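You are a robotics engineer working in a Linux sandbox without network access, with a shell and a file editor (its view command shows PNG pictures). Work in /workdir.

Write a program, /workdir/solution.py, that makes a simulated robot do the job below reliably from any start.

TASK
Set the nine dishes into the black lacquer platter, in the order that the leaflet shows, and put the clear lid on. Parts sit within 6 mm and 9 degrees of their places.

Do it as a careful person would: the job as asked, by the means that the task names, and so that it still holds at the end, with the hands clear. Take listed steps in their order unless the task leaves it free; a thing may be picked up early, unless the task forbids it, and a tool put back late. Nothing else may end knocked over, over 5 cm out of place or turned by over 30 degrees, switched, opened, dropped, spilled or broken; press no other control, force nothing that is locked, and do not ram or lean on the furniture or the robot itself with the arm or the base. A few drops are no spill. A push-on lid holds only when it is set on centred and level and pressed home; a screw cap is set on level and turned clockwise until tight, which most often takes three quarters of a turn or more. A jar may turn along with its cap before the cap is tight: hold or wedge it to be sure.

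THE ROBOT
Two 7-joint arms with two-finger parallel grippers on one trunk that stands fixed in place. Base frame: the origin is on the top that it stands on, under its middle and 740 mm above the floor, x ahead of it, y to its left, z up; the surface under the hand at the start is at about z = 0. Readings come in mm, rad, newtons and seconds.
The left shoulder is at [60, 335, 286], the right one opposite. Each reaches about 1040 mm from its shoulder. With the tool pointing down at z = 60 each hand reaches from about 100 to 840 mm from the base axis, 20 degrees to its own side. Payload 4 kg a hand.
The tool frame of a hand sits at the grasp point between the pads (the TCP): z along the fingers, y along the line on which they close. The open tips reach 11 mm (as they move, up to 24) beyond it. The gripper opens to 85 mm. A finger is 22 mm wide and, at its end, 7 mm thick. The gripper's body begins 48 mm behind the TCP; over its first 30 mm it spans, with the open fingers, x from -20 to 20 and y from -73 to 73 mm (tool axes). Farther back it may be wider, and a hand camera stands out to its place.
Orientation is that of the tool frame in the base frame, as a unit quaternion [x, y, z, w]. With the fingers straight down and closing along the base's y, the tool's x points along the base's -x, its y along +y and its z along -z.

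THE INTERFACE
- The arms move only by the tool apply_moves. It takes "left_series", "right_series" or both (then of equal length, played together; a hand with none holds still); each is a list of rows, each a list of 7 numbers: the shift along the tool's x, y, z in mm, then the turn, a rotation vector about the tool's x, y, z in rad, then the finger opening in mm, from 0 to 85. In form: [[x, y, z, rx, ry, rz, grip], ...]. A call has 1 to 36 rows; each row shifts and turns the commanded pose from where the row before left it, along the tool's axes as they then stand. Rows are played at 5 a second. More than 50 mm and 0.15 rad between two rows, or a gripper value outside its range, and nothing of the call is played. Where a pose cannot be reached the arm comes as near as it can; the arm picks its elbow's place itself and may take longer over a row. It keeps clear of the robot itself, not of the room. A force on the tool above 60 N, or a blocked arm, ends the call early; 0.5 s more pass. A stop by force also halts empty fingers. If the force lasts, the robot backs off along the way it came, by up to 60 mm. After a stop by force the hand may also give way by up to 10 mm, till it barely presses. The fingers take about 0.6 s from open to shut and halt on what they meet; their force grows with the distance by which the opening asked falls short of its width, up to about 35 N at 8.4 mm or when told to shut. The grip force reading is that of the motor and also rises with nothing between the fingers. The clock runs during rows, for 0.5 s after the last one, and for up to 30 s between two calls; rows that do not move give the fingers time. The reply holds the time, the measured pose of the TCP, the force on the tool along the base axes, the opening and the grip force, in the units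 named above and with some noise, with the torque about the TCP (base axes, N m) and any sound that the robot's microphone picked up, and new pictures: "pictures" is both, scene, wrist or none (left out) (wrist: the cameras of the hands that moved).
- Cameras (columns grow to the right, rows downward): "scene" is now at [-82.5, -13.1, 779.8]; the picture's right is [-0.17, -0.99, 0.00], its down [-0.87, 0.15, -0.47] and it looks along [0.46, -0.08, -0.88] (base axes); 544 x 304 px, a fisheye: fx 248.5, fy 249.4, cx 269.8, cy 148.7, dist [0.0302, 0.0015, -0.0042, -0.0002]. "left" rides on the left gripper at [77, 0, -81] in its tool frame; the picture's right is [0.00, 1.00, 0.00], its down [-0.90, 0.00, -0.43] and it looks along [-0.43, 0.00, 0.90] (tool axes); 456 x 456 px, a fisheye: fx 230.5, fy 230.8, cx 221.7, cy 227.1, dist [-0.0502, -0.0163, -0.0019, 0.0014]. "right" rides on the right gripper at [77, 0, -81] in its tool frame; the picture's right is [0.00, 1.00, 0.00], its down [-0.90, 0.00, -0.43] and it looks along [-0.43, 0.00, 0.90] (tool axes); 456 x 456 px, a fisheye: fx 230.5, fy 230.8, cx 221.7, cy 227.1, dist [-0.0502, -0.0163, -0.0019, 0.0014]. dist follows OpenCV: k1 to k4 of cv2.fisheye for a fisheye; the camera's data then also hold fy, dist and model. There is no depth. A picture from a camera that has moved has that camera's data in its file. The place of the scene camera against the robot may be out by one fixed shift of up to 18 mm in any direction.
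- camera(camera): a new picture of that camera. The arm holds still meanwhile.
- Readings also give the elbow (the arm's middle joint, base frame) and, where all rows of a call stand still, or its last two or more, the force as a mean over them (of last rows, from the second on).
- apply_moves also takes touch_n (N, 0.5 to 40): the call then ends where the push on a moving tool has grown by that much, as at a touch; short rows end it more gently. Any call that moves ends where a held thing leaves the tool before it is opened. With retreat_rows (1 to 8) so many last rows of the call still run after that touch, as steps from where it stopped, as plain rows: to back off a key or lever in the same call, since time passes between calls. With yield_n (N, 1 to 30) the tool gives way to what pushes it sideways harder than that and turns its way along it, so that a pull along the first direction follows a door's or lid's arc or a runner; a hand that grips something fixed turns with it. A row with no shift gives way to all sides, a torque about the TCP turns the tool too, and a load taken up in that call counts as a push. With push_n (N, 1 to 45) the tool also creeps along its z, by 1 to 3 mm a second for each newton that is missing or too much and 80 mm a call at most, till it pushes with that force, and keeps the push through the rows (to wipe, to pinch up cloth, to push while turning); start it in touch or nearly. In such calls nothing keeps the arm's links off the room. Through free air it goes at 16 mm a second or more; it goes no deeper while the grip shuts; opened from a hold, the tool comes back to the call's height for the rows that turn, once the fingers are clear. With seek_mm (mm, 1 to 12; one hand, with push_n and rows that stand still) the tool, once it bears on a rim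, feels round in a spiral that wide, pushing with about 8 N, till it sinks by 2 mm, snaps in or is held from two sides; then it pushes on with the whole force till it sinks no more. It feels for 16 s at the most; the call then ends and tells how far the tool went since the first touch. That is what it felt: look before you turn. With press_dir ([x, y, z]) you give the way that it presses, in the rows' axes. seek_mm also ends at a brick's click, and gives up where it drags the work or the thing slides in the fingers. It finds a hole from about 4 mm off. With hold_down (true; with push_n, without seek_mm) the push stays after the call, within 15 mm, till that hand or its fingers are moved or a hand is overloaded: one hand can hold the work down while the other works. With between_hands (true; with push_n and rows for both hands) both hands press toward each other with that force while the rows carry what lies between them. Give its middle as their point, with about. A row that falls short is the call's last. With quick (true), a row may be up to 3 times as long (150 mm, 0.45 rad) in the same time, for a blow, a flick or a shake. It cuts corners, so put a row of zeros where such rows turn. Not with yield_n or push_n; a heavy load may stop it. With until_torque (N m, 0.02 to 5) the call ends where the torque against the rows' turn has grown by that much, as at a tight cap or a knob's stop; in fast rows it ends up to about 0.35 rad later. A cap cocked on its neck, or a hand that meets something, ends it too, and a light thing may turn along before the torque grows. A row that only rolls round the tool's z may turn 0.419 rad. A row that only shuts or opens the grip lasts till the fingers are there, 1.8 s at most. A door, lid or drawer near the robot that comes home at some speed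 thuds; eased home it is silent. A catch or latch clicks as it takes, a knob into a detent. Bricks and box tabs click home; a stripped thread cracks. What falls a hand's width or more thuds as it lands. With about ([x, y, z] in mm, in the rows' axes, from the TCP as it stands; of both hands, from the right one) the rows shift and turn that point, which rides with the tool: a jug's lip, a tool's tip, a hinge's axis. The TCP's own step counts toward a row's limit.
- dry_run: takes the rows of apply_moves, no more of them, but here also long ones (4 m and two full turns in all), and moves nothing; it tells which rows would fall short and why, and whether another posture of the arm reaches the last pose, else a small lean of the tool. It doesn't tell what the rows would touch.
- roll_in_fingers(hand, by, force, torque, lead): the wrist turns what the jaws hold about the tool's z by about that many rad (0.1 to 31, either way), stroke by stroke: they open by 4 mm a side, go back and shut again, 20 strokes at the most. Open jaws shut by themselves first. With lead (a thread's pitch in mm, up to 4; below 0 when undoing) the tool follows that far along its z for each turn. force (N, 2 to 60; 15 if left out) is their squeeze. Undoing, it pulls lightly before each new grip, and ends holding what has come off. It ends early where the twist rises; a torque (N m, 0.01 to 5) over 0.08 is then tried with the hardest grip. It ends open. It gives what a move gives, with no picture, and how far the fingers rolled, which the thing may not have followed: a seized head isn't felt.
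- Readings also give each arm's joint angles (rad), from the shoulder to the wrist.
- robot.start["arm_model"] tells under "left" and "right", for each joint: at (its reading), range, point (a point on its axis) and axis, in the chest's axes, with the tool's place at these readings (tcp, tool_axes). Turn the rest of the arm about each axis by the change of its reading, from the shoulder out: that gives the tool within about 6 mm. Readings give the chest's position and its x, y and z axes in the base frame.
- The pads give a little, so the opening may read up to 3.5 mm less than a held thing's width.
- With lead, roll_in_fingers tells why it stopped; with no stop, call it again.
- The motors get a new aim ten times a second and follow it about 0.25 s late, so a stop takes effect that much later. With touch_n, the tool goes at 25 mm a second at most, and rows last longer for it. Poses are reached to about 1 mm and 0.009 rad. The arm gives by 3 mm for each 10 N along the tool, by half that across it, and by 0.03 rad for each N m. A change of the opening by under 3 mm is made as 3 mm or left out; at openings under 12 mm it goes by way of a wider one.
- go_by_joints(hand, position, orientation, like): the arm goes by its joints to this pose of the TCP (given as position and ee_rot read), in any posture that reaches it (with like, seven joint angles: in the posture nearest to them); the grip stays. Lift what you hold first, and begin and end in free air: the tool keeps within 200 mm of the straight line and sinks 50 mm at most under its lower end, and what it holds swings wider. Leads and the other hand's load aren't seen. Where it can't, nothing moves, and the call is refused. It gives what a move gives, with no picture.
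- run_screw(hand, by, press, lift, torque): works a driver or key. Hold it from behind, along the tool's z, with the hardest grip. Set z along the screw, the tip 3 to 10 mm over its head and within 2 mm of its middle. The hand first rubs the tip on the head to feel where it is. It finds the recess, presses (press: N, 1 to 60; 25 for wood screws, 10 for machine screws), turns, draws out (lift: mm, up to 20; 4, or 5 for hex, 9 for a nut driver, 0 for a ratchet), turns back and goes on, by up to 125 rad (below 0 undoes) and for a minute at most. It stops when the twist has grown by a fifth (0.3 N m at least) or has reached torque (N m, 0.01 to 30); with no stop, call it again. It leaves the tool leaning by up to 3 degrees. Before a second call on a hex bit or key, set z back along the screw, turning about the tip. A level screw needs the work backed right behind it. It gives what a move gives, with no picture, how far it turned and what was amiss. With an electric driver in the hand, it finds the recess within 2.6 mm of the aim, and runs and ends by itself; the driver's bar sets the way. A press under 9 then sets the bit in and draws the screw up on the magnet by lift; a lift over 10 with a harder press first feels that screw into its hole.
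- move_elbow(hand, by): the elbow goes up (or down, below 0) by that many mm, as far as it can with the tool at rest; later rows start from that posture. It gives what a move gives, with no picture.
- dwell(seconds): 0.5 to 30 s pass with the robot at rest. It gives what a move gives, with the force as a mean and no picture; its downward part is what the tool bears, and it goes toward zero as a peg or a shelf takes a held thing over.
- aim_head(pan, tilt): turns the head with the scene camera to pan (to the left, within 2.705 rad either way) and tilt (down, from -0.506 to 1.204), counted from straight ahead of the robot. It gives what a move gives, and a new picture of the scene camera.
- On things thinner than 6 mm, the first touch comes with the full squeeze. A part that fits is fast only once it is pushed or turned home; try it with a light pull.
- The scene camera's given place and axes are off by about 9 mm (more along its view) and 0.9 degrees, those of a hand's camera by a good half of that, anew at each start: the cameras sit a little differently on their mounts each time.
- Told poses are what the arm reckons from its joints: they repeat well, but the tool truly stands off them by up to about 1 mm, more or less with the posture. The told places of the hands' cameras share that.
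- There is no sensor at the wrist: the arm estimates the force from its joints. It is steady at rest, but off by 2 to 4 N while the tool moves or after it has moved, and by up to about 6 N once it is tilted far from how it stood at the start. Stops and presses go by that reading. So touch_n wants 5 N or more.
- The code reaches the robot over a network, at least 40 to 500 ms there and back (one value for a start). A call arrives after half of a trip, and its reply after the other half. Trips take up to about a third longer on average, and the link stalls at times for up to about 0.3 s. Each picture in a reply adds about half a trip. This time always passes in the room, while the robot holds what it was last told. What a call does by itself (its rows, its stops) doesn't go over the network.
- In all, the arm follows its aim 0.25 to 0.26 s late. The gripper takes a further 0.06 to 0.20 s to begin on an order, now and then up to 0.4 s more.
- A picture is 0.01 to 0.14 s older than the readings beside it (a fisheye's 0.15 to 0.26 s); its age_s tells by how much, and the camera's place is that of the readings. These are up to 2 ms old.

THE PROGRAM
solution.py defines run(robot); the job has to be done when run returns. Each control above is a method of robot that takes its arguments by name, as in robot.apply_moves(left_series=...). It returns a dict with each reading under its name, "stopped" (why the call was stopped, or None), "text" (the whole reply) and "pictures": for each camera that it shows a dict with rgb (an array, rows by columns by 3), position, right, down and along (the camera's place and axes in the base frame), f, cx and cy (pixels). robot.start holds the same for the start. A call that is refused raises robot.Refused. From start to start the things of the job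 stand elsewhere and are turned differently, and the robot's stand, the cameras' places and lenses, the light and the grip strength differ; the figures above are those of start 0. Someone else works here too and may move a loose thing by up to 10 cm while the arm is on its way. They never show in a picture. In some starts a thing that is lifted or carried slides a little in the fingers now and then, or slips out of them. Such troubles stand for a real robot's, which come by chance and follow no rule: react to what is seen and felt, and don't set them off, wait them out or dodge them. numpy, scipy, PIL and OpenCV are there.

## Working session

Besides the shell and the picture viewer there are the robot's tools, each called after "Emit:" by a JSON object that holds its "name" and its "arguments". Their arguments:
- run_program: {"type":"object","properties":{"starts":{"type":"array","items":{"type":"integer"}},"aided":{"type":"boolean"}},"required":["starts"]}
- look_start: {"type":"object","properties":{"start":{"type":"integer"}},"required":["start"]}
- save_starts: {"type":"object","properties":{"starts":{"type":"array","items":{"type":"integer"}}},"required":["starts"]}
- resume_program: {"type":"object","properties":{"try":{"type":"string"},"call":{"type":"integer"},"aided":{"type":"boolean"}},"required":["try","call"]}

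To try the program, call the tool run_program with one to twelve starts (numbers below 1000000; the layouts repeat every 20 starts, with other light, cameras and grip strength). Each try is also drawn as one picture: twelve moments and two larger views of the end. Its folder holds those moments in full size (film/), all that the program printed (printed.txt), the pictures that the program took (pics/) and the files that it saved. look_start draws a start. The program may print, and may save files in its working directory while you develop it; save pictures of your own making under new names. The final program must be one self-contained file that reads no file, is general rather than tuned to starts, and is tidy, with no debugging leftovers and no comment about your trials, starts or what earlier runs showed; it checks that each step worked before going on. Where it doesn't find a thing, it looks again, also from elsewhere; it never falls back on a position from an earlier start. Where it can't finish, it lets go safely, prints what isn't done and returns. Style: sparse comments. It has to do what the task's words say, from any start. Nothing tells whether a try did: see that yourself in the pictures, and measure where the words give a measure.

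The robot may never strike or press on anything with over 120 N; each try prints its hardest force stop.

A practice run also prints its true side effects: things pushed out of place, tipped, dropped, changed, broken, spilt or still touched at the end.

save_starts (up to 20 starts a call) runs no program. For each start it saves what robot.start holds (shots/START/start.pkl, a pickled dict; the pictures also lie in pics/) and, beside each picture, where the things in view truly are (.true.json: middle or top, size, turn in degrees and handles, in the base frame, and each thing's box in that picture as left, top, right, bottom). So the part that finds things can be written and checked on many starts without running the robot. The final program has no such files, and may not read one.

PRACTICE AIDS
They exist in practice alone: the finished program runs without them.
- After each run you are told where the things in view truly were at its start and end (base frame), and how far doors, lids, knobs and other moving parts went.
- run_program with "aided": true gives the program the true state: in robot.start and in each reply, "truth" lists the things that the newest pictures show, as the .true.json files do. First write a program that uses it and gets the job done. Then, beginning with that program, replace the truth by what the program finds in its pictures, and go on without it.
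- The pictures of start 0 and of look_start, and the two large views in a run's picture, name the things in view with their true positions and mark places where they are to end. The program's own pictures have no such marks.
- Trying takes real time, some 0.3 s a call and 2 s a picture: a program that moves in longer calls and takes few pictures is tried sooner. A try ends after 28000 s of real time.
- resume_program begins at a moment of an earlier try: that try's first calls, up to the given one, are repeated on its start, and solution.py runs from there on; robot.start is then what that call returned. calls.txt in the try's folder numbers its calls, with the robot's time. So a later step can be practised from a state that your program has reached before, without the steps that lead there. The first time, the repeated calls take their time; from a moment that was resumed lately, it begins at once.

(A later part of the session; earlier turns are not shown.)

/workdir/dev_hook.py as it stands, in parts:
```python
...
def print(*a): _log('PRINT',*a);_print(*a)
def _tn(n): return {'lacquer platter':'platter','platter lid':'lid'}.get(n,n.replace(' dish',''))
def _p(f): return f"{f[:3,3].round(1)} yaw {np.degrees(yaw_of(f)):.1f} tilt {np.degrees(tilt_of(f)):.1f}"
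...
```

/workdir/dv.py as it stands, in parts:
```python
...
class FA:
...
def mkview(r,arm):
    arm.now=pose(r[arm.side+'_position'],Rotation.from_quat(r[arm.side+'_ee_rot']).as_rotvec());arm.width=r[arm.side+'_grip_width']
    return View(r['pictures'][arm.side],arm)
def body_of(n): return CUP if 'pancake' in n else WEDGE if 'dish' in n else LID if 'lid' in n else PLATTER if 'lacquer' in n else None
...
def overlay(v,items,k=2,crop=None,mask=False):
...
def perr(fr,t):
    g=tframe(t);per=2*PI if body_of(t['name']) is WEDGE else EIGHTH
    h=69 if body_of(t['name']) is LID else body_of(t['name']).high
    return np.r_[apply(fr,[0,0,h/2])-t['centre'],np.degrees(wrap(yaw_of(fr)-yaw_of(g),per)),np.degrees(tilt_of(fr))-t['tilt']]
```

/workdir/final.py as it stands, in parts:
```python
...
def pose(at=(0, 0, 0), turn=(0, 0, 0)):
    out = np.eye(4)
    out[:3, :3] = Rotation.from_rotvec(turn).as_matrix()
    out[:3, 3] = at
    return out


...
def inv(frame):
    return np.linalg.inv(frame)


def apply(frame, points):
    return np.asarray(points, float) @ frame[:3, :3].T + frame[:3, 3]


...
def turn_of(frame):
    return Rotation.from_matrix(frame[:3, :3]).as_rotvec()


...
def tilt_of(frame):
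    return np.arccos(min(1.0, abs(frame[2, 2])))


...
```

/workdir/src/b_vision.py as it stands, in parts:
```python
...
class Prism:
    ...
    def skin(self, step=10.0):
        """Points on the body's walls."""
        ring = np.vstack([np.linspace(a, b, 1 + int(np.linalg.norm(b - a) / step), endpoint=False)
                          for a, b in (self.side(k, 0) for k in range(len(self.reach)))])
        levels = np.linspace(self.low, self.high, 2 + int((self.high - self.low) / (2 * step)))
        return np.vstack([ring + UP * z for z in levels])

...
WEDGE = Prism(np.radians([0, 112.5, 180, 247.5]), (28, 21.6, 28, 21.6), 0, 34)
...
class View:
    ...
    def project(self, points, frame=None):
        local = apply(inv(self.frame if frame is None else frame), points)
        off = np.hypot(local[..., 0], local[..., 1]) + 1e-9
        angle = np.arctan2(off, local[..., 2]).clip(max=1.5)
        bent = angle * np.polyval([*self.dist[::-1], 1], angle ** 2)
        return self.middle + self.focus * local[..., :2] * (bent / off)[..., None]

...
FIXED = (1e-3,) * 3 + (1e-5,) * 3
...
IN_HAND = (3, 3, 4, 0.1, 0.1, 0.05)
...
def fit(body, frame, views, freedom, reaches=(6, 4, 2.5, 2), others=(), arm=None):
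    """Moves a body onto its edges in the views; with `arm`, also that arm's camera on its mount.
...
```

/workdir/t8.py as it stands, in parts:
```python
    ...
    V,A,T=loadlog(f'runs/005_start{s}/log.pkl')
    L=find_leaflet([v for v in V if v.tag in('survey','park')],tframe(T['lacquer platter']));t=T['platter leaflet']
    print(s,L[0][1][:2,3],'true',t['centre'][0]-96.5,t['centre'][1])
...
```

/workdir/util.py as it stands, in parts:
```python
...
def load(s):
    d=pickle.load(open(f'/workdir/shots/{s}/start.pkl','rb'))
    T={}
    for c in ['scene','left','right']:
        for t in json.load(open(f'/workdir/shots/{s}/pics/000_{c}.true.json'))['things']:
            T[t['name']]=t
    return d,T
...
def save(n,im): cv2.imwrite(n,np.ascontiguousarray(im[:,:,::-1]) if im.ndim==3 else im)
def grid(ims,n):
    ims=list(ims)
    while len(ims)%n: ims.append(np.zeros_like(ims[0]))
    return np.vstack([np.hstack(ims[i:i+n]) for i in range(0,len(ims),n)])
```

```bash
cd /workdir; cut -c1-250 runs/006_start0/debug.txt | grep -v "   pic" | head -120; grep dry runs/006_start0/debug.txt | sed -n 8,20p | cut -c1-300
```

```text
  72.7 take_overview [312.8 -81.4   0. ] yaw 2.0 tilt 0.0[array([526.8, -36.4])] (1.8s)
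  96.8      fit level 0.97 [ 4.2 -8.1 -0. ]
  96.8 calibrate right [-0.8  5.2 -9.8] [-9.7  5.7 -0.9]  ERR [-0.   0.5 -0. ] 0.3 tilt 0 (0.3s)
 112.4 PRINT Looking again: the left hand did not get through (out of reach)
 155.9 take_overview [317.3 -89.4   0. ] yaw 2.4 tilt 0.0[array([526.8, -36.4])] (1.5s)
 183.2      fit level 0.97 [-0. -1. -0.]
 183.2 calibrate left [ -1.6  -5.5 -13.9] [-3.3  2.4  6. ]  ERR [ 0.2 -0.4 -0. ] -0.2 tilt 0 (0.3s)
 183.2 read_overview 
          platter [317.2 -90.4  -0. ] yaw 1.8 tilt 0.0 ERR [ 0.2 -0.4 -0. ] -0.2 tilt 0
          carrot [391.  284.6   5. ] yaw -107.9 tilt 1.1 ERR [-2.6  5.5 -3. ] 1.1 tilt 0
          cucumber [ 274.5 -475.8    5.2] yaw -83.7 tilt 2.4 ERR [-3.  -3.3 -2.8] 0.3 tilt 0
          egg white [ 197.4 -965.7    4. ] yaw 153.0 tilt 0.4 ERR [  141.4 -1184.8     4. ] 149.0 tilt 0
          beef [505.2 240.6   6.2] yaw 149.0 tilt 1.4 ERR [ 0.2 -1.9 -1.8] -1.0 tilt 0
          egg yolk [160.4 159.9   4. ] yaw -70.5 tilt 1.4 ERR [14.3  4.3  4. ] -178.5 tilt 0
          mushroom [322.4 400.9   6.9] yaw -85.5 tilt 4.6 ERR [-1.2  1.2  0.9] -1.5 tilt 14
          red cabbage [450.3 376.6   4.2] yaw -94.6 tilt 0.3 ERR [-0.7  0.7 -3.8] -0.6 tilt 0
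          pancake [ 233.5 -370.9    5. ] yaw -0.1 tilt 2.2 ERR [-4.6 -1.9 -3. ] -1.1 tilt 0
          lid [ 460.7 -427.1    5.3] yaw 8.4 tilt 3.9 ERR [ 1.   4.3 -1.3] 0.4 tilt 4 (14.4s)
 207.6      fit free 0.91 [-0.1  3.9  3.5]
 207.6      fit free 0.66 [2.  1.1 0.6]
 207.6      fit free 0.68 [-0.4  2.8  3.4]
 207.6 locate carrot [393.3 281.4   9.4] yaw -110.4 tilt 5.8 ERR [-0.7  0.7  1.3] -1.4 tilt 0 (1.5s)
 213.8 choose carrot right direct=True cost 3.9 lean 0.00 take [667.31, 1.05, 50.27, -1.4, 0.09, 0.04] leave [397.5, 0.65, 49.5, 0.95, 0.0, 0.0] (0.1s)
 225.6      fit settled 0.94 [-0.5  1.3 -1.4]
 227.8    # 78 right 8 {'touch_n': 9} [390.7, 279.4, 48.6] F [0.8, -2.2, 0.8] w 65.9 0.1  
 230.3 pick carrot w 57.0 [392.7 282.7   8. ] yaw -110.2 tilt 5.4 ERR [ -2.1   3.1 -14.1] -0.2 tilt 0 (0.1s)
 236.1      fit hand 1.0 [ 1.1 -0.2 -2.2]
 236.1      fit hand 1.0 [ 1.1 -0.7  2.4]
 236.1   hold change [ 0.1  0.9 -2.2] [-1.8 -1.6 -0.8]  ERR [-0.1 -2.4 -2.5] -1.8 tilt 5
 236.1      fit level 1.0 [ 0.4  0.7 -0. ]
 236.1 hover platter [317.6 -89.7  -0. ] yaw 2.8 tilt 0.0 ERR [ 0.6  0.3 -0. ] 0.8 tilt 0 (0.1s)
 239.3    # 84 right 8 {'touch_n': 9} [381.3, -91.1, 70.0] F [1.0, -1.1, -0.9] w 57.0 33.0  
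 240.4    # 85 right 3 {'touch_n': 9} [375.7, -89.5, 70.0] F [1.9, -1.0, 0.4] w 57.0 32.7  
 242.6    # 86 right 8 {'touch_n': 9} [374.7, -90.3, 54.6] F [-2.6, -0.5, 0.1] w 57.0 32.7  
 243.7    # 87 right 3 {'touch_n': 9} [376.8, -89.5, 54.7] F [-2.3, -1.8, 0.7] w 57.0 32.2  
 245.4    # 88 right 8 {'touch_n': 6} [377.4, -90.9, 51.7] F [0.2, -2.5, 0.8] w 57.0 32.5 stopped in row 6 (right hand): the force on the tool changed by as much as was asked; the commanded pose now lies on the row's line, as far along as the tool go
 245.4   let go at [ 1.1 -0.7  0.1] yaw 0.1 tilt 0.4
 250.1      fit level 1.0 [ 2.1 -0.  -0. ]
 250.1 confirm carrot True off [-0.8  1.4  0.6] yaw 1.2 tilt 0.6 ERR [-0.7  0.8  1.1] 0.2 tilt 0 (0.1s)
 260.2      fit free 1.0 [0.7 1.3 2.5]
 260.2      fit free 0.69 [ 0.5 -0.4  1.8]
 260.2      fit free 0.83 [0.8 3.4 4.3]
 260.2 locate cucumber [ 277.4 -469.9    9.4] yaw -83.5 tilt 1.4 ERR [-0.6  1.7  1.4] 0.5 tilt 0 (1.3s)
 260.2 choose cucumber right direct=True cost 2.4 lean 0.00 take [260.56, -0.6, 50.39, 0.71, 0.02, -0.0] leave [362.99, 0.59, 49.5, 0.25, 0.0, -0.0] (0.0s)
 264.3      fit settled 1.0 [-0.7 -0.4 -1.1]
 266.5    # 103 right 8 {'touch_n': 9} [274.8, -471.2, 49.4] F [-0.3, -2.3, -0.5] w 64.4 0.1  
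 268.8 pick cucumber w 55.9 [ 276.7 -470.2    8.3] yaw -83.8 tilt 1.0 ERR [ -0.2   0.5 -13.7] 0.2 tilt 0 (0.1s)
 274.6      fit hand 0.93 [-0.9  0.1 -5.7]
 274.6      fit hand 0.93 [-3.3 -2.1 -3. ]
 274.6   hold change [-0.4  0.9 -5.7] [-2.4  0.6  0. ]  ERR [-0.7  0.8  0.3] -0.2 tilt 2
 274.6      fit level 1.0 [-0.2 -0.3 -0. ]
 274.6 hover platter [319.6 -90.   -0. ] yaw 3.0 tilt 0.0 ERR [-0.4  0.  -0. ] -0.0 tilt 0 (0.1s)
 277.6    # 109 right 8 {'touch_n': 9} [363.7, -136.3, 73.2] F [0.2, -0.3, 0.5] w 55.9 29.4  
 278.8    # 110 right 3 {'touch_n': 9} [361.1, -131.5, 74.4] F [1.1, -1.2, -0.6] w 55.9 29.4  
 280.9    # 111 right 8 {'touch_n': 9} [360.3, -131.0, 58.0] F [0.3, -1.3, 0.3] w 55.9 29.0  
 282.1    # 112 right 3 {'touch_n': 9} [361.0, -131.9, 57.4] F [0.7, 0.8, 0.2] w 55.9 29.6  
 283.7    # 113 right 8 {'touch_n': 6} [360.9, -131.9, 55.0] F [1.1, -0.2, 0.3] w 55.9 29.7 stopped in row 6 (right hand): the force on the tool changed by as much as was asked; the commanded pose now lies on the row's line, as far along as the tool 
 283.7   let go at [-0.1 -0.1 -0.1] yaw 0.2 tilt 0.2
 288.4      fit level 1.0 [-0.1  0.2 -0. ]
 288.4 confirm cucumber True off [ 0.2  0.1 -0. ] yaw 0.3 tilt 0.2 ERR [-0.8  0.1  0.5] 0.3 tilt 0 (0.1s)
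 297.5 PRINT Trying again: the egg white is not where it was
 348.5 take_overview [319.8 -89.5   0. ] yaw 3.1 tilt 0.0[array([526.8, -36.4])] (1.4s)
 348.5 read_overview 
          platter [319.8 -89.5   0. ] yaw 3.1 tilt 0.0 ERR [-0.2  0.5  0. ] 0.1 tilt 0
          beef [505.  241.    6.8] yaw 148.9 tilt 1.2 ERR [ 0.1 -1.7 -1.2] -1.1 tilt 0
          egg yolk [144.9 155.7   3.7] yaw 108.3 tilt 1.1 ERR [-1.3 -0.1  3.7] 0.3 tilt 0
          mushroom [323.2 400.1   7.3] yaw -85.0 tilt 4.3 ERR [-0.5  0.4  1.2] -1.0 tilt 14
          red cabbage [451.2 376.3   5. ] yaw -94.2 tilt 0.5 ERR [ 0.1  0.4 -3. ] -0.2 tilt 0
          pancake [ 234.2 -370.     5.4] yaw 37.9 tilt 2.4 ERR [-3.8 -0.8 -2.6] -8.1 tilt 0
          lid [ 460.1 -428.9    6.5] yaw 8.5 tilt 2.1 ERR [-1.   2.2 -0. ] 0.5 tilt 4
          carrot [377.3 -85.    9.1] yaw 4.3 tilt 0.6 ERR [-0.6  1.2  1.1] 0.3 tilt 0
          cucumber [ 363.6 -128.7    8.5] yaw -41.6 tilt 0.2 ERR [-0.4  0.4  0.5] 0.4 tilt 0
          egg white [ 55.9 218.8   3.8] yaw 3.2 tilt 1.4 ERR [0.1 0.1 3.8] -0.8 tilt 0 (12.0s)
 376.5 PRINT Trying again: the right hand did not get through (out of reach)
 378.3    dry right hand would fall short: row 3, 4, 5, 6, 7, 8, 9 (row 3: the arm would meet the other arm; short by 9.0 mm and 0.105 rad; no clear posture reaches the last pose from here; it does with the tool turned by [0.262, 0.0, 0.0] rad about 
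 378.3    dry right hand would fall short: row 3, 4, 5, 6, 7, 8, 9 (row 3: the arm would meet the other arm; short by 9.0 mm and 0.087 rad; no clear posture reaches the last pose from here; it does with the tool turned by [0.192, 0.192, 0.0] rad abou
 378.3    dry right hand would fall short: row 2, 3, 4, 5 (row 2: the arm would meet the other arm; short by 10.0 mm and 0.0 rad; no clear posture reaches the last pose from here; it does with the tool turned by [0.524, 0.0, 0.0] rad about the base a
 378.3    dry right hand would fall short: row 2, 3, 4, 5, 6 (row 2: the arm would meet the other arm; short by 7.0 mm and 0.035 rad; no clear posture reaches the last pose from here; it does with the tool turned by [0.489, 0.209, 0.0] rad about the 
 378.3    dry right hand would fall short: row 2, 3, 4, 5, 6 (row 2: the arm would meet the other arm; short by 6.0 mm and 0.035 rad; no clear posture reaches the last pose from here; it does with the tool turned by [0.192, 0.489, 0.0] rad about the 
 378.3    dry right hand would fall short: row 5, 6, 7, 8, 9, 10, 11, 12 (row 5: the arm would meet the other arm; short by 3.0 mm and 0.052 rad; no clear posture reaches the last pose from here; it does with the tool turned by [0.244, 0.105, 0.0] ra
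 378.3    dry right hand would fall short: row 3, 4, 5, 6, 7, 8, 9, 10, 11, 12 (row 3: the arm would meet the other arm; short by 4.0 mm and 0.07 rad; no clear posture reaches the last pose from here; it does with the tool turned by [0.244, 0.105, 0.
 378.3    dry right hand would fall short: row 14, 15, 16 (row 14: the arm would meet the other arm; short by 5.0 mm and 0.105 rad; no clear posture reaches the last pose from here; it does with the tool turned by [0.175, 0.192, 0.0] rad about the ba
 378.3    dry right hand would fall short: row 7, 8, 9, 10, 11, 12, 13, 14, 15, 16 (row 7: the arm would meet the other arm; short by 5.0 mm and 0.105 rad; no clear posture reaches the last pose from here; it does with the tool turned by [0.262, 0.0,
 378.3    dry right hand would fall short: row 17, 18, 19 (row 17: the arm would meet the other arm; short by 4.0 mm and 0.105 rad; another posture of the arm reaches the last pose)
 378.3    dry right hand would fall short: row 17, 18, 19 (row 17: the arm would meet the other arm; short by 4.0 mm and 0.105 rad; no clear posture reaches the last pose from here; it does with the tool turned by [0.244, -0.105, 0.0] rad about the b
 385.8      fit free 1.0 [0.2 0.5 1.6]
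 385.8      fit free 0.69 [0.5 0.1 2.2]
 385.8      fit free 0.63 [0.5 1.3 2.3]
 385.8 locate egg white [ 54.9 218.5   1.3] yaw 3.9 tilt 1.2 ERR [-0.7 -0.5  1.3] -0.1 tilt 0 (1.5s)
 385.8    dry right hand would fall short: row 5, 6, 7, 8, 9, 10, 11, 12, 13, 14, 15, 16, 17, 18, 19, 20, 21, 22, 23, 24, 25, 26, 27, 28, 29, 30 (row 5: the arm would meet the other arm; short by 1.0 mm and 0.14 rad; another posture of the arm reache
 385.8    dry right hand would fall short: row 5, 6, 7, 8, 9, 10, 11, 12, 13, 14, 15, 16, 17, 18, 19, 20, 21, 22, 23, 24, 25, 26, 27, 28, 29, 30 (row 5: the arm would meet the other arm; short by 1.0 mm and 0.157 rad; another posture of the arm reach
 385.8    dry right hand would fall short: row 5, 6, 7, 8, 9, 10, 11, 12, 13, 14, 15, 16, 17, 18, 19, 20, 21, 22, 23, 24, 25, 26, 27, 28, 29, 30, 31, 32, 33, 34, 35, 36 (row 5: the arm would meet the other arm; short by 1.0 mm and 0.157 rad; another 
 385.8    dry right hand would fall short: row 14, 15, 16, 17, 18, 19, 20, 21, 22, 23, 24, 25, 26, 27, 28, 29 (row 14: the arm would meet the other arm; short by 2.0 mm and 0.105 rad; another posture of the arm reaches the last pose)
 385.8    dry right hand would fall short: row 14, 15, 16, 17, 18, 19, 20, 21, 22, 23, 24, 25, 26, 27, 28, 29, 30, 31 (row 14: the arm would meet the other arm; short by 2.0 mm and 0.105 rad; another posture of the arm reaches the last pose)
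 385.8    dry right hand would fall short: row 4, 5, 6, 7, 8, 9, 10, 11, 12, 13, 14, 15, 16, 17, 18, 19, 20, 21, 22, 23, 24, 25, 26, 27, 28, 29, 30, 31, 32, 33, 34, 35, 36 (row 4: the arm would meet the other arm; short by 5.0 mm and 0.157 rad; anoth
 385.8    dry right hand would fall short: row 4, 5, 6, 7, 8, 9, 10, 11, 12, 13, 14, 15, 16, 17, 18, 19, 20, 21, 22, 23, 24, 25, 26, 27, 28, 29, 30, 31, 32, 33, 34, 35, 36 (row 4: the arm would meet the other arm; short by 5.0 mm and 0.157 rad; anoth
 385.8    dry right hand would fall short: row 14, 15, 16, 17, 18, 19, 20, 21, 22, 23, 24, 25, 26, 27, 28, 29, 30, 31 (row 14: the arm would meet the other arm; short by 2.0 mm and 0.14 rad; another posture of the arm reaches the last pose)
 385.8    dry right hand would fall short: row 19, 20, 21, 22, 23, 24, 25, 26, 27, 28, 29, 30 (row 19: the arm would meet the other arm; short by 10.0 mm and 0.157 rad; another posture of the arm reaches the last pose)
 385.8    dry right hand would fall short: row 4, 5, 6, 7, 8, 9, 10, 11, 12, 13, 14, 15, 16, 17, 18, 19, 20, 21, 22, 23, 24, 25, 26, 27, 28, 29, 30, 31, 32, 33, 34, 35, 36 (row 4: the arm would meet the robot's body; short by 13.0 mm and 0.227 rad; a
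 385.8    dry right hand would fall short: row 4, 5, 6, 7, 8, 9, 10, 11, 12, 13, 14, 15, 16, 17, 18, 19, 20, 21, 22, 23, 24, 25, 26, 27, 28, 29, 30, 31, 32, 33, 34, 35, 36 (row 4: the arm would meet the other arm; short by 5.0 mm and 0.157 rad; anoth
 385.8    dry right hand would fall short: row 19, 20, 21, 22, 23, 24, 25, 26, 27, 28, 29, 30, 31 (row 19: the arm would meet the other arm; short by 11.0 mm and 0.175 rad; another posture of the arm reaches the last pose)
 385.8    dry right hand would fall short: row 6, 7, 8, 9, 10, 11, 12, 13, 14, 15, 16, 17, 18, 19, 20, 21, 22, 23, 24, 25, 26, 27, 28, 29, 30, 31, 32, 33 (row 6: the arm would meet the other arm; short by 1.0 mm and 0.157 rad; another posture of the 
 385.8    dry right hand would fall short: row 6, 7, 8, 9, 10, 11, 12, 13, 14, 15, 16, 17, 18, 19, 20, 21, 22, 23, 24, 25, 26, 27, 28, 29, 30, 31, 32, 33 (row 6: the arm would meet the other arm; short by 1.0 mm and 0.157 rad; another posture of the 
 385.8    dry right hand would fall short: row 6, 7, 8, 9, 10, 11, 12, 13, 14, 15, 16, 17, 18, 19, 20, 21, 22, 23, 24, 25, 26, 27, 28, 29, 30, 31, 32, 33 (row 6: the arm would meet the other arm; short by 1.0 mm and 0.157 rad; another posture of the 
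 385.8    dry right hand would fall short: row 16, 17, 18, 19, 20, 21, 22, 23, 24, 25, 26, 27, 28, 29, 30, 31, 32, 33, 34 (row 16: the arm would meet the other arm; short by 2.0 mm and 0.14 rad; another posture of the arm reaches the last pose)
 385.8    dry right hand would fall short: row 16, 17, 18, 19, 20, 21, 22, 23, 24, 25, 26, 27, 28, 29, 30, 31, 32, 33, 34 (row 16: the arm would meet the other arm; short by 2.0 mm and 0.105 rad; another posture of the arm reaches the last pose)
 385.8    dry right hand would fall short: row 16, 17, 18, 19, 20, 21, 22, 23, 24, 25, 26, 27, 28, 29, 30, 31, 32, 33, 34 (row 16: the arm would meet the other arm; short by 2.0 mm and 0.105 rad; another posture of the arm reaches the last pose)
 385.8    dry right hand would fall short: row 20, 21, 22, 23, 24, 25, 26, 27, 28, 29, 30, 31, 32, 33, 34 (row 20: the arm would meet the other arm; short by 5.0 mm and 0.07 rad; another posture of the arm reaches the last pose)
 385.8    dry right hand would fall short: row 20, 21, 22, 23, 24, 25, 26, 27, 28, 29, 30, 31, 32, 33, 34 (row 20: the arm would meet the other arm; short by 4.0 mm and 0.07 rad; another posture of the arm reaches the last pose)
 385.8    dry right hand would fall short: row 21, 22, 23, 24, 25, 26, 27, 28, 29, 30, 31, 32, 33, 34 (row 21: the arm would meet the other arm; short by 10.0 mm and 0.157 rad; another posture of the arm reaches the last pose)
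 385.8    dry right hand would fall short: row 5, 6, 7, 8, 9, 10, 11, 12, 13, 14, 15, 16, 17, 18, 19, 20, 21, 22, 23, 24, 25, 26, 27, 28, 29, 30, 31, 32, 33 (row 5: the arm would meet the other arm; short by 5.0 mm and 0.157 rad; another posture of t
 385.8    dry right hand would fall short: row 5, 6, 7, 8, 9, 10, 11, 12, 13, 14, 15, 16, 17, 18, 19, 20, 21, 22, 23, 24, 25, 26, 27, 28, 29, 30, 31, 32, 33 (row 5: the arm would meet the other arm; short by 5.0 mm and 0.157 rad; another posture of t
 385.8    dry right hand would fall short: row 4, 5, 6, 7, 8, 9, 10, 11, 12, 13, 14, 15, 16, 17, 18, 19, 20, 21, 22, 23, 24, 25, 26, 27, 28, 29, 30, 31, 32, 33 (row 4: the arm would meet the other arm; short by 2.0 mm and 0.052 rad; another posture o
 385.8 PRINT Trying again: no hand can take the egg white
 385.8    dry right hand would fall short: row 2, 3, 4 (row 2: the arm would meet the other arm; short by 9.0 mm and 0.0 rad; no clear posture reaches the last pose from here)
 385.8    dry right hand would fall short: row 3, 4, 5 (row 3: the arm would meet the robot's body; short by 16.0 mm and 0.087 rad; no clear posture reaches the last pose from here; it does with the tool turned by [0.471, 0.227, 0.0] rad about the ba
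 385.8    dry right hand would fall short: row 4, 5, 6, 7, 8 (row 4: the arm would meet the robot's body; short by 11.0 mm and 0.122 rad; no clear posture reaches the last pose from here; it does with the tool turned by [-0.017, 0.262, 0.0] rad about
 385.8    dry right hand would fall short: row 5, 6, 7, 8, 9, 10, 11, 12 (row 5: the arm would meet the other arm; short by 4.0 mm and 0.07 rad; no clear posture reaches the last pose from here; it does with the tool turned by [0.087, 0.244, 0.0] rad
 393.5    dry right hand would fall short: row 6, 7, 8 (row 6: the arm would meet the other arm; short by 3.0 mm and 0.035 rad; no clear posture reaches the last pose from here; it does with the tool turned by [0.175, 0.192, 0.0] rad about the base a
 393.5    dry right hand would fall short: row 3, 4, 5, 6, 7, 8, 9, 10 (row 3: the arm would meet the other arm; short by 8.0 mm and 0.087 rad; no clear posture reaches the last pose from here; it does with the tool turned by [0.524, 0.0, 0.0] rad ab
 378.3    dry right hand would fall short: row 14, 15, 16 (row 14: the arm would meet the other arm; short by 5.0 mm and 0.105 rad; no clear posture reaches the last pose from here; it does with the tool turned by [0.175, 0.192, 0.0] rad about the base axes)
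 378.3    dry right hand would fall short: row 7, 8, 9, 10, 11, 12, 13, 14, 15, 16 (row 7: the arm would meet the other arm; short by 5.0 mm and 0.105 rad; no clear posture reaches the last pose from here; it does with the tool turned by [0.262, 0.0, 0.0] rad about the base
 378.3    dry right hand would fall short: row 17, 18, 19 (row 17: the arm would meet the other arm; short by 4.0 mm and 0.105 rad; another posture of the arm reaches the last pose)
 378.3    dry right hand would fall short: row 17, 18, 19 (row 17: the arm would meet the other arm; short by 4.0 mm and 0.105 rad; no clear posture reaches the last pose from here; it does with the tool turned by [0.244, -0.105, 0.0] rad about the base axes)
 385.8    dry right hand would fall short: row 5, 6, 7, 8, 9, 10, 11, 12, 13, 14, 15, 16, 17, 18, 19, 20, 21, 22, 23, 24, 25, 26, 27, 28, 29, 30 (row 5: the arm would meet the other arm; short by 1.0 mm and 0.14 rad; another posture of the arm reaches the last pose)
 385.8    dry right hand would fall short: row 5, 6, 7, 8, 9, 10, 11, 12, 13, 14, 15, 16, 17, 18, 19, 20, 21, 22, 23, 24, 25, 26, 27, 28, 29, 30 (row 5: the arm would meet the other arm; short by 1.0 mm and 0.157 rad; another posture of the arm reaches the last pose)
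 385.8    dry right hand would fall short: row 5, 6, 7, 8, 9, 10, 11, 12, 13, 14, 15, 16, 17, 18, 19, 20, 21, 22, 23, 24, 25, 26, 27, 28, 29, 30, 31, 32, 33, 34, 35, 36 (row 5: the arm would meet the other arm; short by 1.0 mm and 0.157 rad; another posture of the arm reach
 385.8    dry right hand would fall short: row 14, 15, 16, 17, 18, 19, 20, 21, 22, 23, 24, 25, 26, 27, 28, 29 (row 14: the arm would meet the other arm; short by 2.0 mm and 0.105 rad; another posture of the arm reaches the last pose)
 385.8    dry right hand would fall short: row 14, 15, 16, 17, 18, 19, 20, 21, 22, 23, 24, 25, 26, 27, 28, 29, 30, 31 (row 14: the arm would meet the other arm; short by 2.0 mm and 0.105 rad; another posture of the arm reaches the last pose)
 385.8    dry right hand would fall short: row 4, 5, 6, 7, 8, 9, 10, 11, 12, 13, 14, 15, 16, 17, 18, 19, 20, 21, 22, 23, 24, 25, 26, 27, 28, 29, 30, 31, 32, 33, 34, 35, 36 (row 4: the arm would meet the other arm; short by 5.0 mm and 0.157 rad; another posture of the arm re
 385.8    dry right hand would fall short: row 4, 5, 6, 7, 8, 9, 10, 11, 12, 13, 14, 15, 16, 17, 18, 19, 20, 21, 22, 23, 24, 25, 26, 27, 28, 29, 30, 31, 32, 33, 34, 35, 36 (row 4: the arm would meet the other arm; short by 5.0 mm and 0.157 rad; another posture of the arm re
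 385.8    dry right hand would fall short: row 14, 15, 16, 17, 18, 19, 20, 21, 22, 23, 24, 25, 26, 27, 28, 29, 30, 31 (row 14: the arm would meet the other arm; short by 2.0 mm and 0.14 rad; another posture of the arm reaches the last pose)
 385.8    dry right hand would fall short: row 19, 20, 21, 22, 23, 24, 25, 26, 27, 28, 29, 30 (row 19: the arm would meet the other arm; short by 10.0 mm and 0.157 rad; another posture of the arm reaches the last pose)
```

```bash
cd /workdir; cat >> dv.py <<'E'
def loadrun(d):
    L=pickle.load(open(f'/workdir/runs/{d}/log.pkl','rb'));A={s:FA(s) for s in('left','right')};V=[]
    for tag,side,r in L:
        v=mkview(r,A[side]);v.tag=tag;v.r=r;V.append(v);A[side].mount=r['mount']
        v.truth={tname(t['name']):t for t in r.get('truth',[])}
    return V
def tname(n): return {'lacquer platter':'platter','platter lid':'lid'}.get(n,n.replace(' dish',''))
def label(im,t):
    im=np.ascontiguousarray(im);cv2.putText(im,t,(4,im.shape[0]-6),0,.5,(255,255,0),1,cv2.LINE_AA);return im
def raw(v): return v.r['pictures'][v.arm.side]['rgb'].copy()
E
cat > t9.py <<'E'
from dv import *
V=loadrun('006_start0')
print([(i,v.tag) for i,v in enumerate(V) if 26<=i<42])
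ims=[]
for i in (28,29,30,31,35,36):
    v=V[i];n=v.tag.split(' ',1)[1]
    f=v.tool@v.r['held'] if v.r['carried'] else v.r['things'][n]
    f,s=fit(WEDGE,f,[v],IN_HAND if v.r['carried'] else FIXED,(14,10,6,4,3,2))
    ims.append(label(overlay(v,[(WEDGE,f)],3,100),f'{i} {v.tag}'))
save('v/b.png',grid(ims,3))
save('v/a.png',grid([label(raw(v)[:380],f'{i}') for i,v in enumerate(V) if 13<=i<23 and 'over' in v.tag][:8],4))
E
python t9.py; sed -n 1,200p runs/006_start0/calls.txt | sed -n 30,42p | cut -c1-200
```

```text
[(26, 'locate carrot'), (27, 'locate carrot'), (28, 'pick carrot'), (29, 'hover carrot'), (30, 'confirm carrot'), (31, 'locate cucumber'), (32, 'locate cucumber'), (33, 'pick cucumber'), (34, 'hover cucumber'), (35, 'confirm cucumber'), (36, 'locate egg white'), (37, 'take_overview '), (38, 'take_overview '), (39, 'take_overview '), (40, 'take_overview '), (41, 'take_overview ')]
30 90.0 s camera
31 94.2 s apply_moves
32 94.2 s camera
33 96.8 s apply_moves
34 96.9 s camera
35 104.7 s apply_moves
36 112.4 s apply_moves
37 118.4 s apply_moves
38 118.4 s camera
39 122.4 s apply_moves
40 122.5 s camera
41 126.7 s apply_moves
42 126.7 s camera
```

View /workdir/v/b.png

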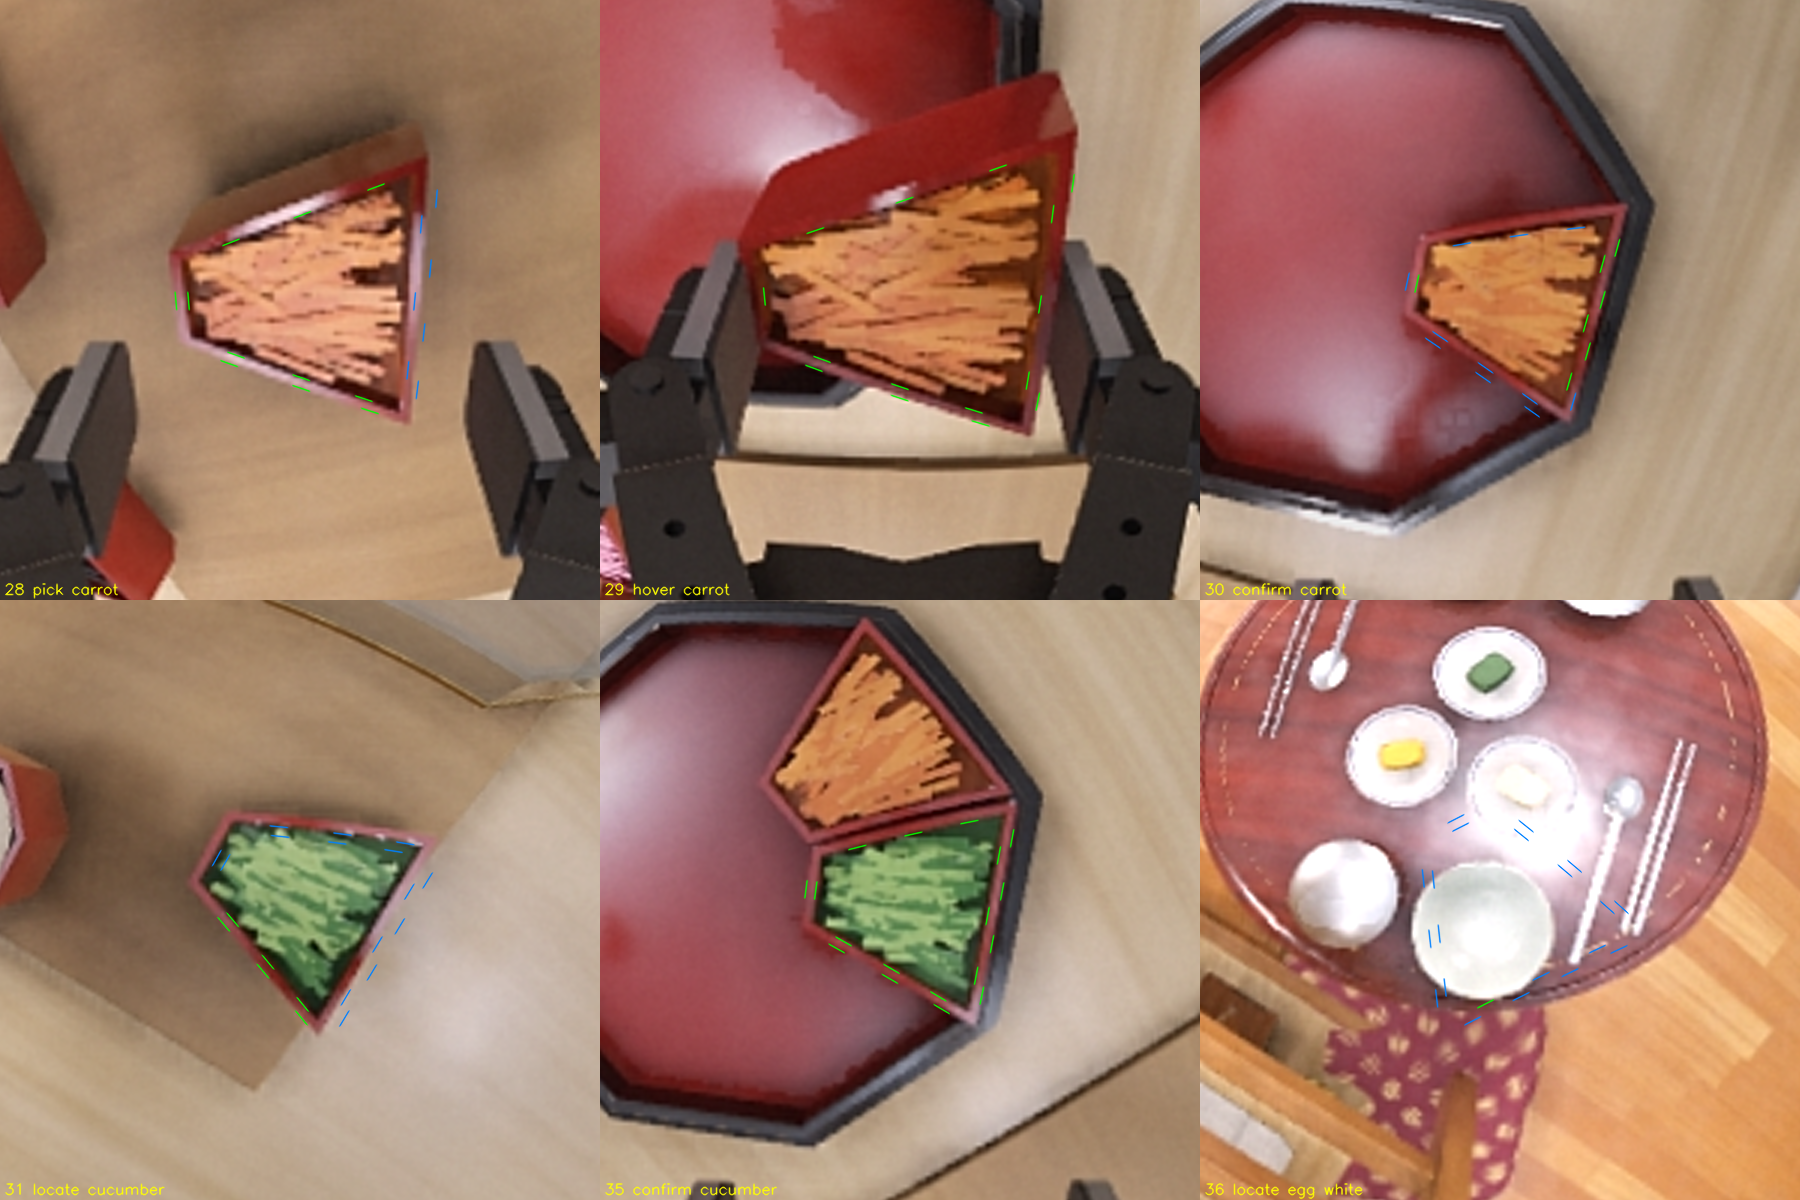

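View /workdir/v/a.png

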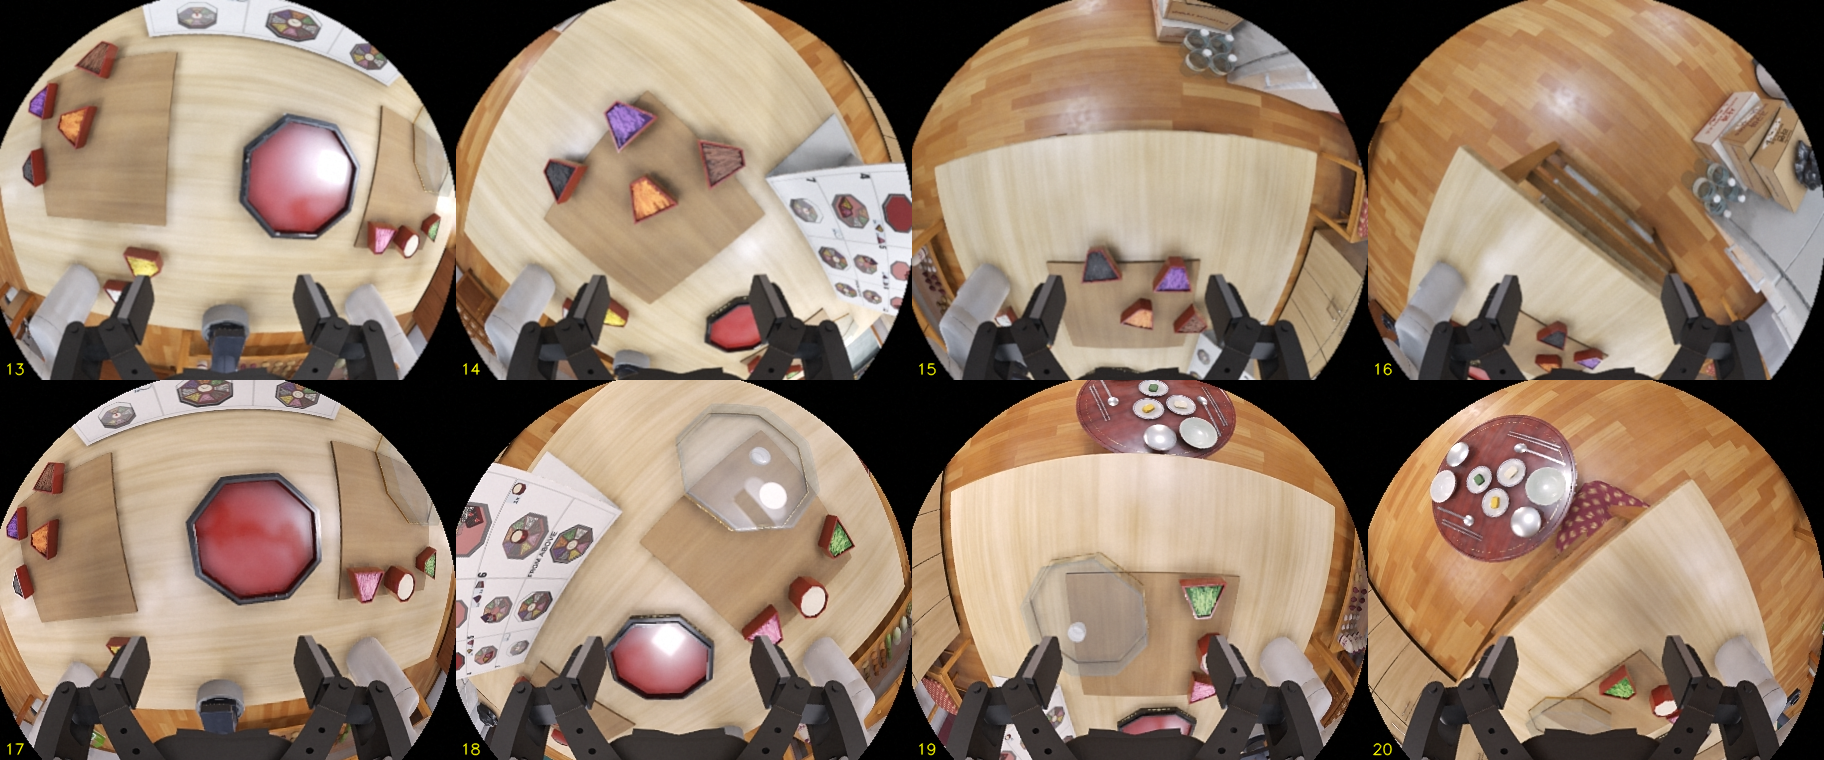

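```bash
cd /workdir; cat > t9.py <<'E'
from dv import *
V=loadrun('006_start0')
ims=[]
for i in (29,34):
    v=V[i];n=v.tag.split(' ',1)[1]
    f=v.tool@v.r['held']
    v.blockers=v.blockers[:1]
    for g in (f,f@pose((0,0,-5)),f@pose((0,0,3))):
        f2,s=fit(WEDGE,g,[v],IN_HAND,(14,10,6,4,3,2))
        print(i,s,perr(f2,v.truth[n]),np.degrees(turn_of(inv(f)@f2)),v.truth[n],np.degrees(tilt_of(v.tool)))
    im=overlay(v,[(WEDGE,f2)],6,72)
    u=v.project(apply(f2,[0,0,34]));
    for P in apply(f2,WEDGE.skin(2)[-200:]).tolist()+apply(f2,WEDGE.skin(4)[:50]).tolist():
        q=((v.project(P)+.5)*6-.5-(u*6).astype(int)+72*6).astype(int);cv2.circle(im,tuple(map(int,q)),1,(255,255,255),-1)
    ims.append(im)
save('v/b.png',grid(ims,2))
E
python t9.py
```

```text
29 1.0 [-0.2  -1.9  -1.98 -1.64 -2.87] [-1.03 -2.09 -0.59] {'name': 'carrot dish', 'centre': [381.0, -87.0, 72.0], 'size': [70.0, 56.0, 34.0], 'yaw': -87.0, 'tilt': 5, 'foot_top_z': [51.0, 92.0]} 0.3623716558533873
29 1.0 [-0.2  -1.99 -2.08 -1.67 -2.87] [-1.16 -1.99 -0.62] {'name': 'carrot dish', 'centre': [381.0, -87.0, 72.0], 'size': [70.0, 56.0, 34.0], 'yaw': -87.0, 'tilt': 5, 'foot_top_z': [51.0, 92.0]} 0.3623716558533873
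29 1.0 [-0.2  -1.86 -1.94 -1.64 -2.88] [-0.97 -2.12 -0.59] {'name': 'carrot dish', 'centre': [381.0, -87.0, 72.0], 'size': [70.0, 56.0, 34.0], 'yaw': -87.0, 'tilt': 5, 'foot_top_z': [51.0, 92.0]} 0.3623716558533873
34 0.8888888888888888 [-1.48 -0.19 -0.98 -0.5   2.39] [-4.01  1.42 -0.29] {'name': 'cucumber dish', 'centre': [366.0, -133.0, 65.0], 'size': [70.0, 56.0, 34.0], 'yaw': -132.0, 'tilt': 2, 'foot_top_z': [47.0, 83.0]} 0.25630830032216956
34 0.8888888888888888 [-1.53 -0.25 -1.07 -0.5   2.47] [-4.09  1.42 -0.29] {'name': 'cucumber dish', 'centre': [366.0, -133.0, 65.0], 'size': [70.0, 56.0, 34.0], 'yaw': -132.0, 'tilt': 2, 'foot_top_z': [47.0, 83.0]} 0.25630830032216956
34 0.8888888888888888 [-1.44 -0.15 -0.92 -0.48  2.31] [-3.94  1.36 -0.27] {'name': 'cucumber dish', 'centre': [366.0, -133.0, 65.0], 'size': [70.0, 56.0, 34.0], 'yaw': -132.0, 'tilt': 2, 'foot_top_z': [47.0, 83.0]} 0.25630830032216956
```

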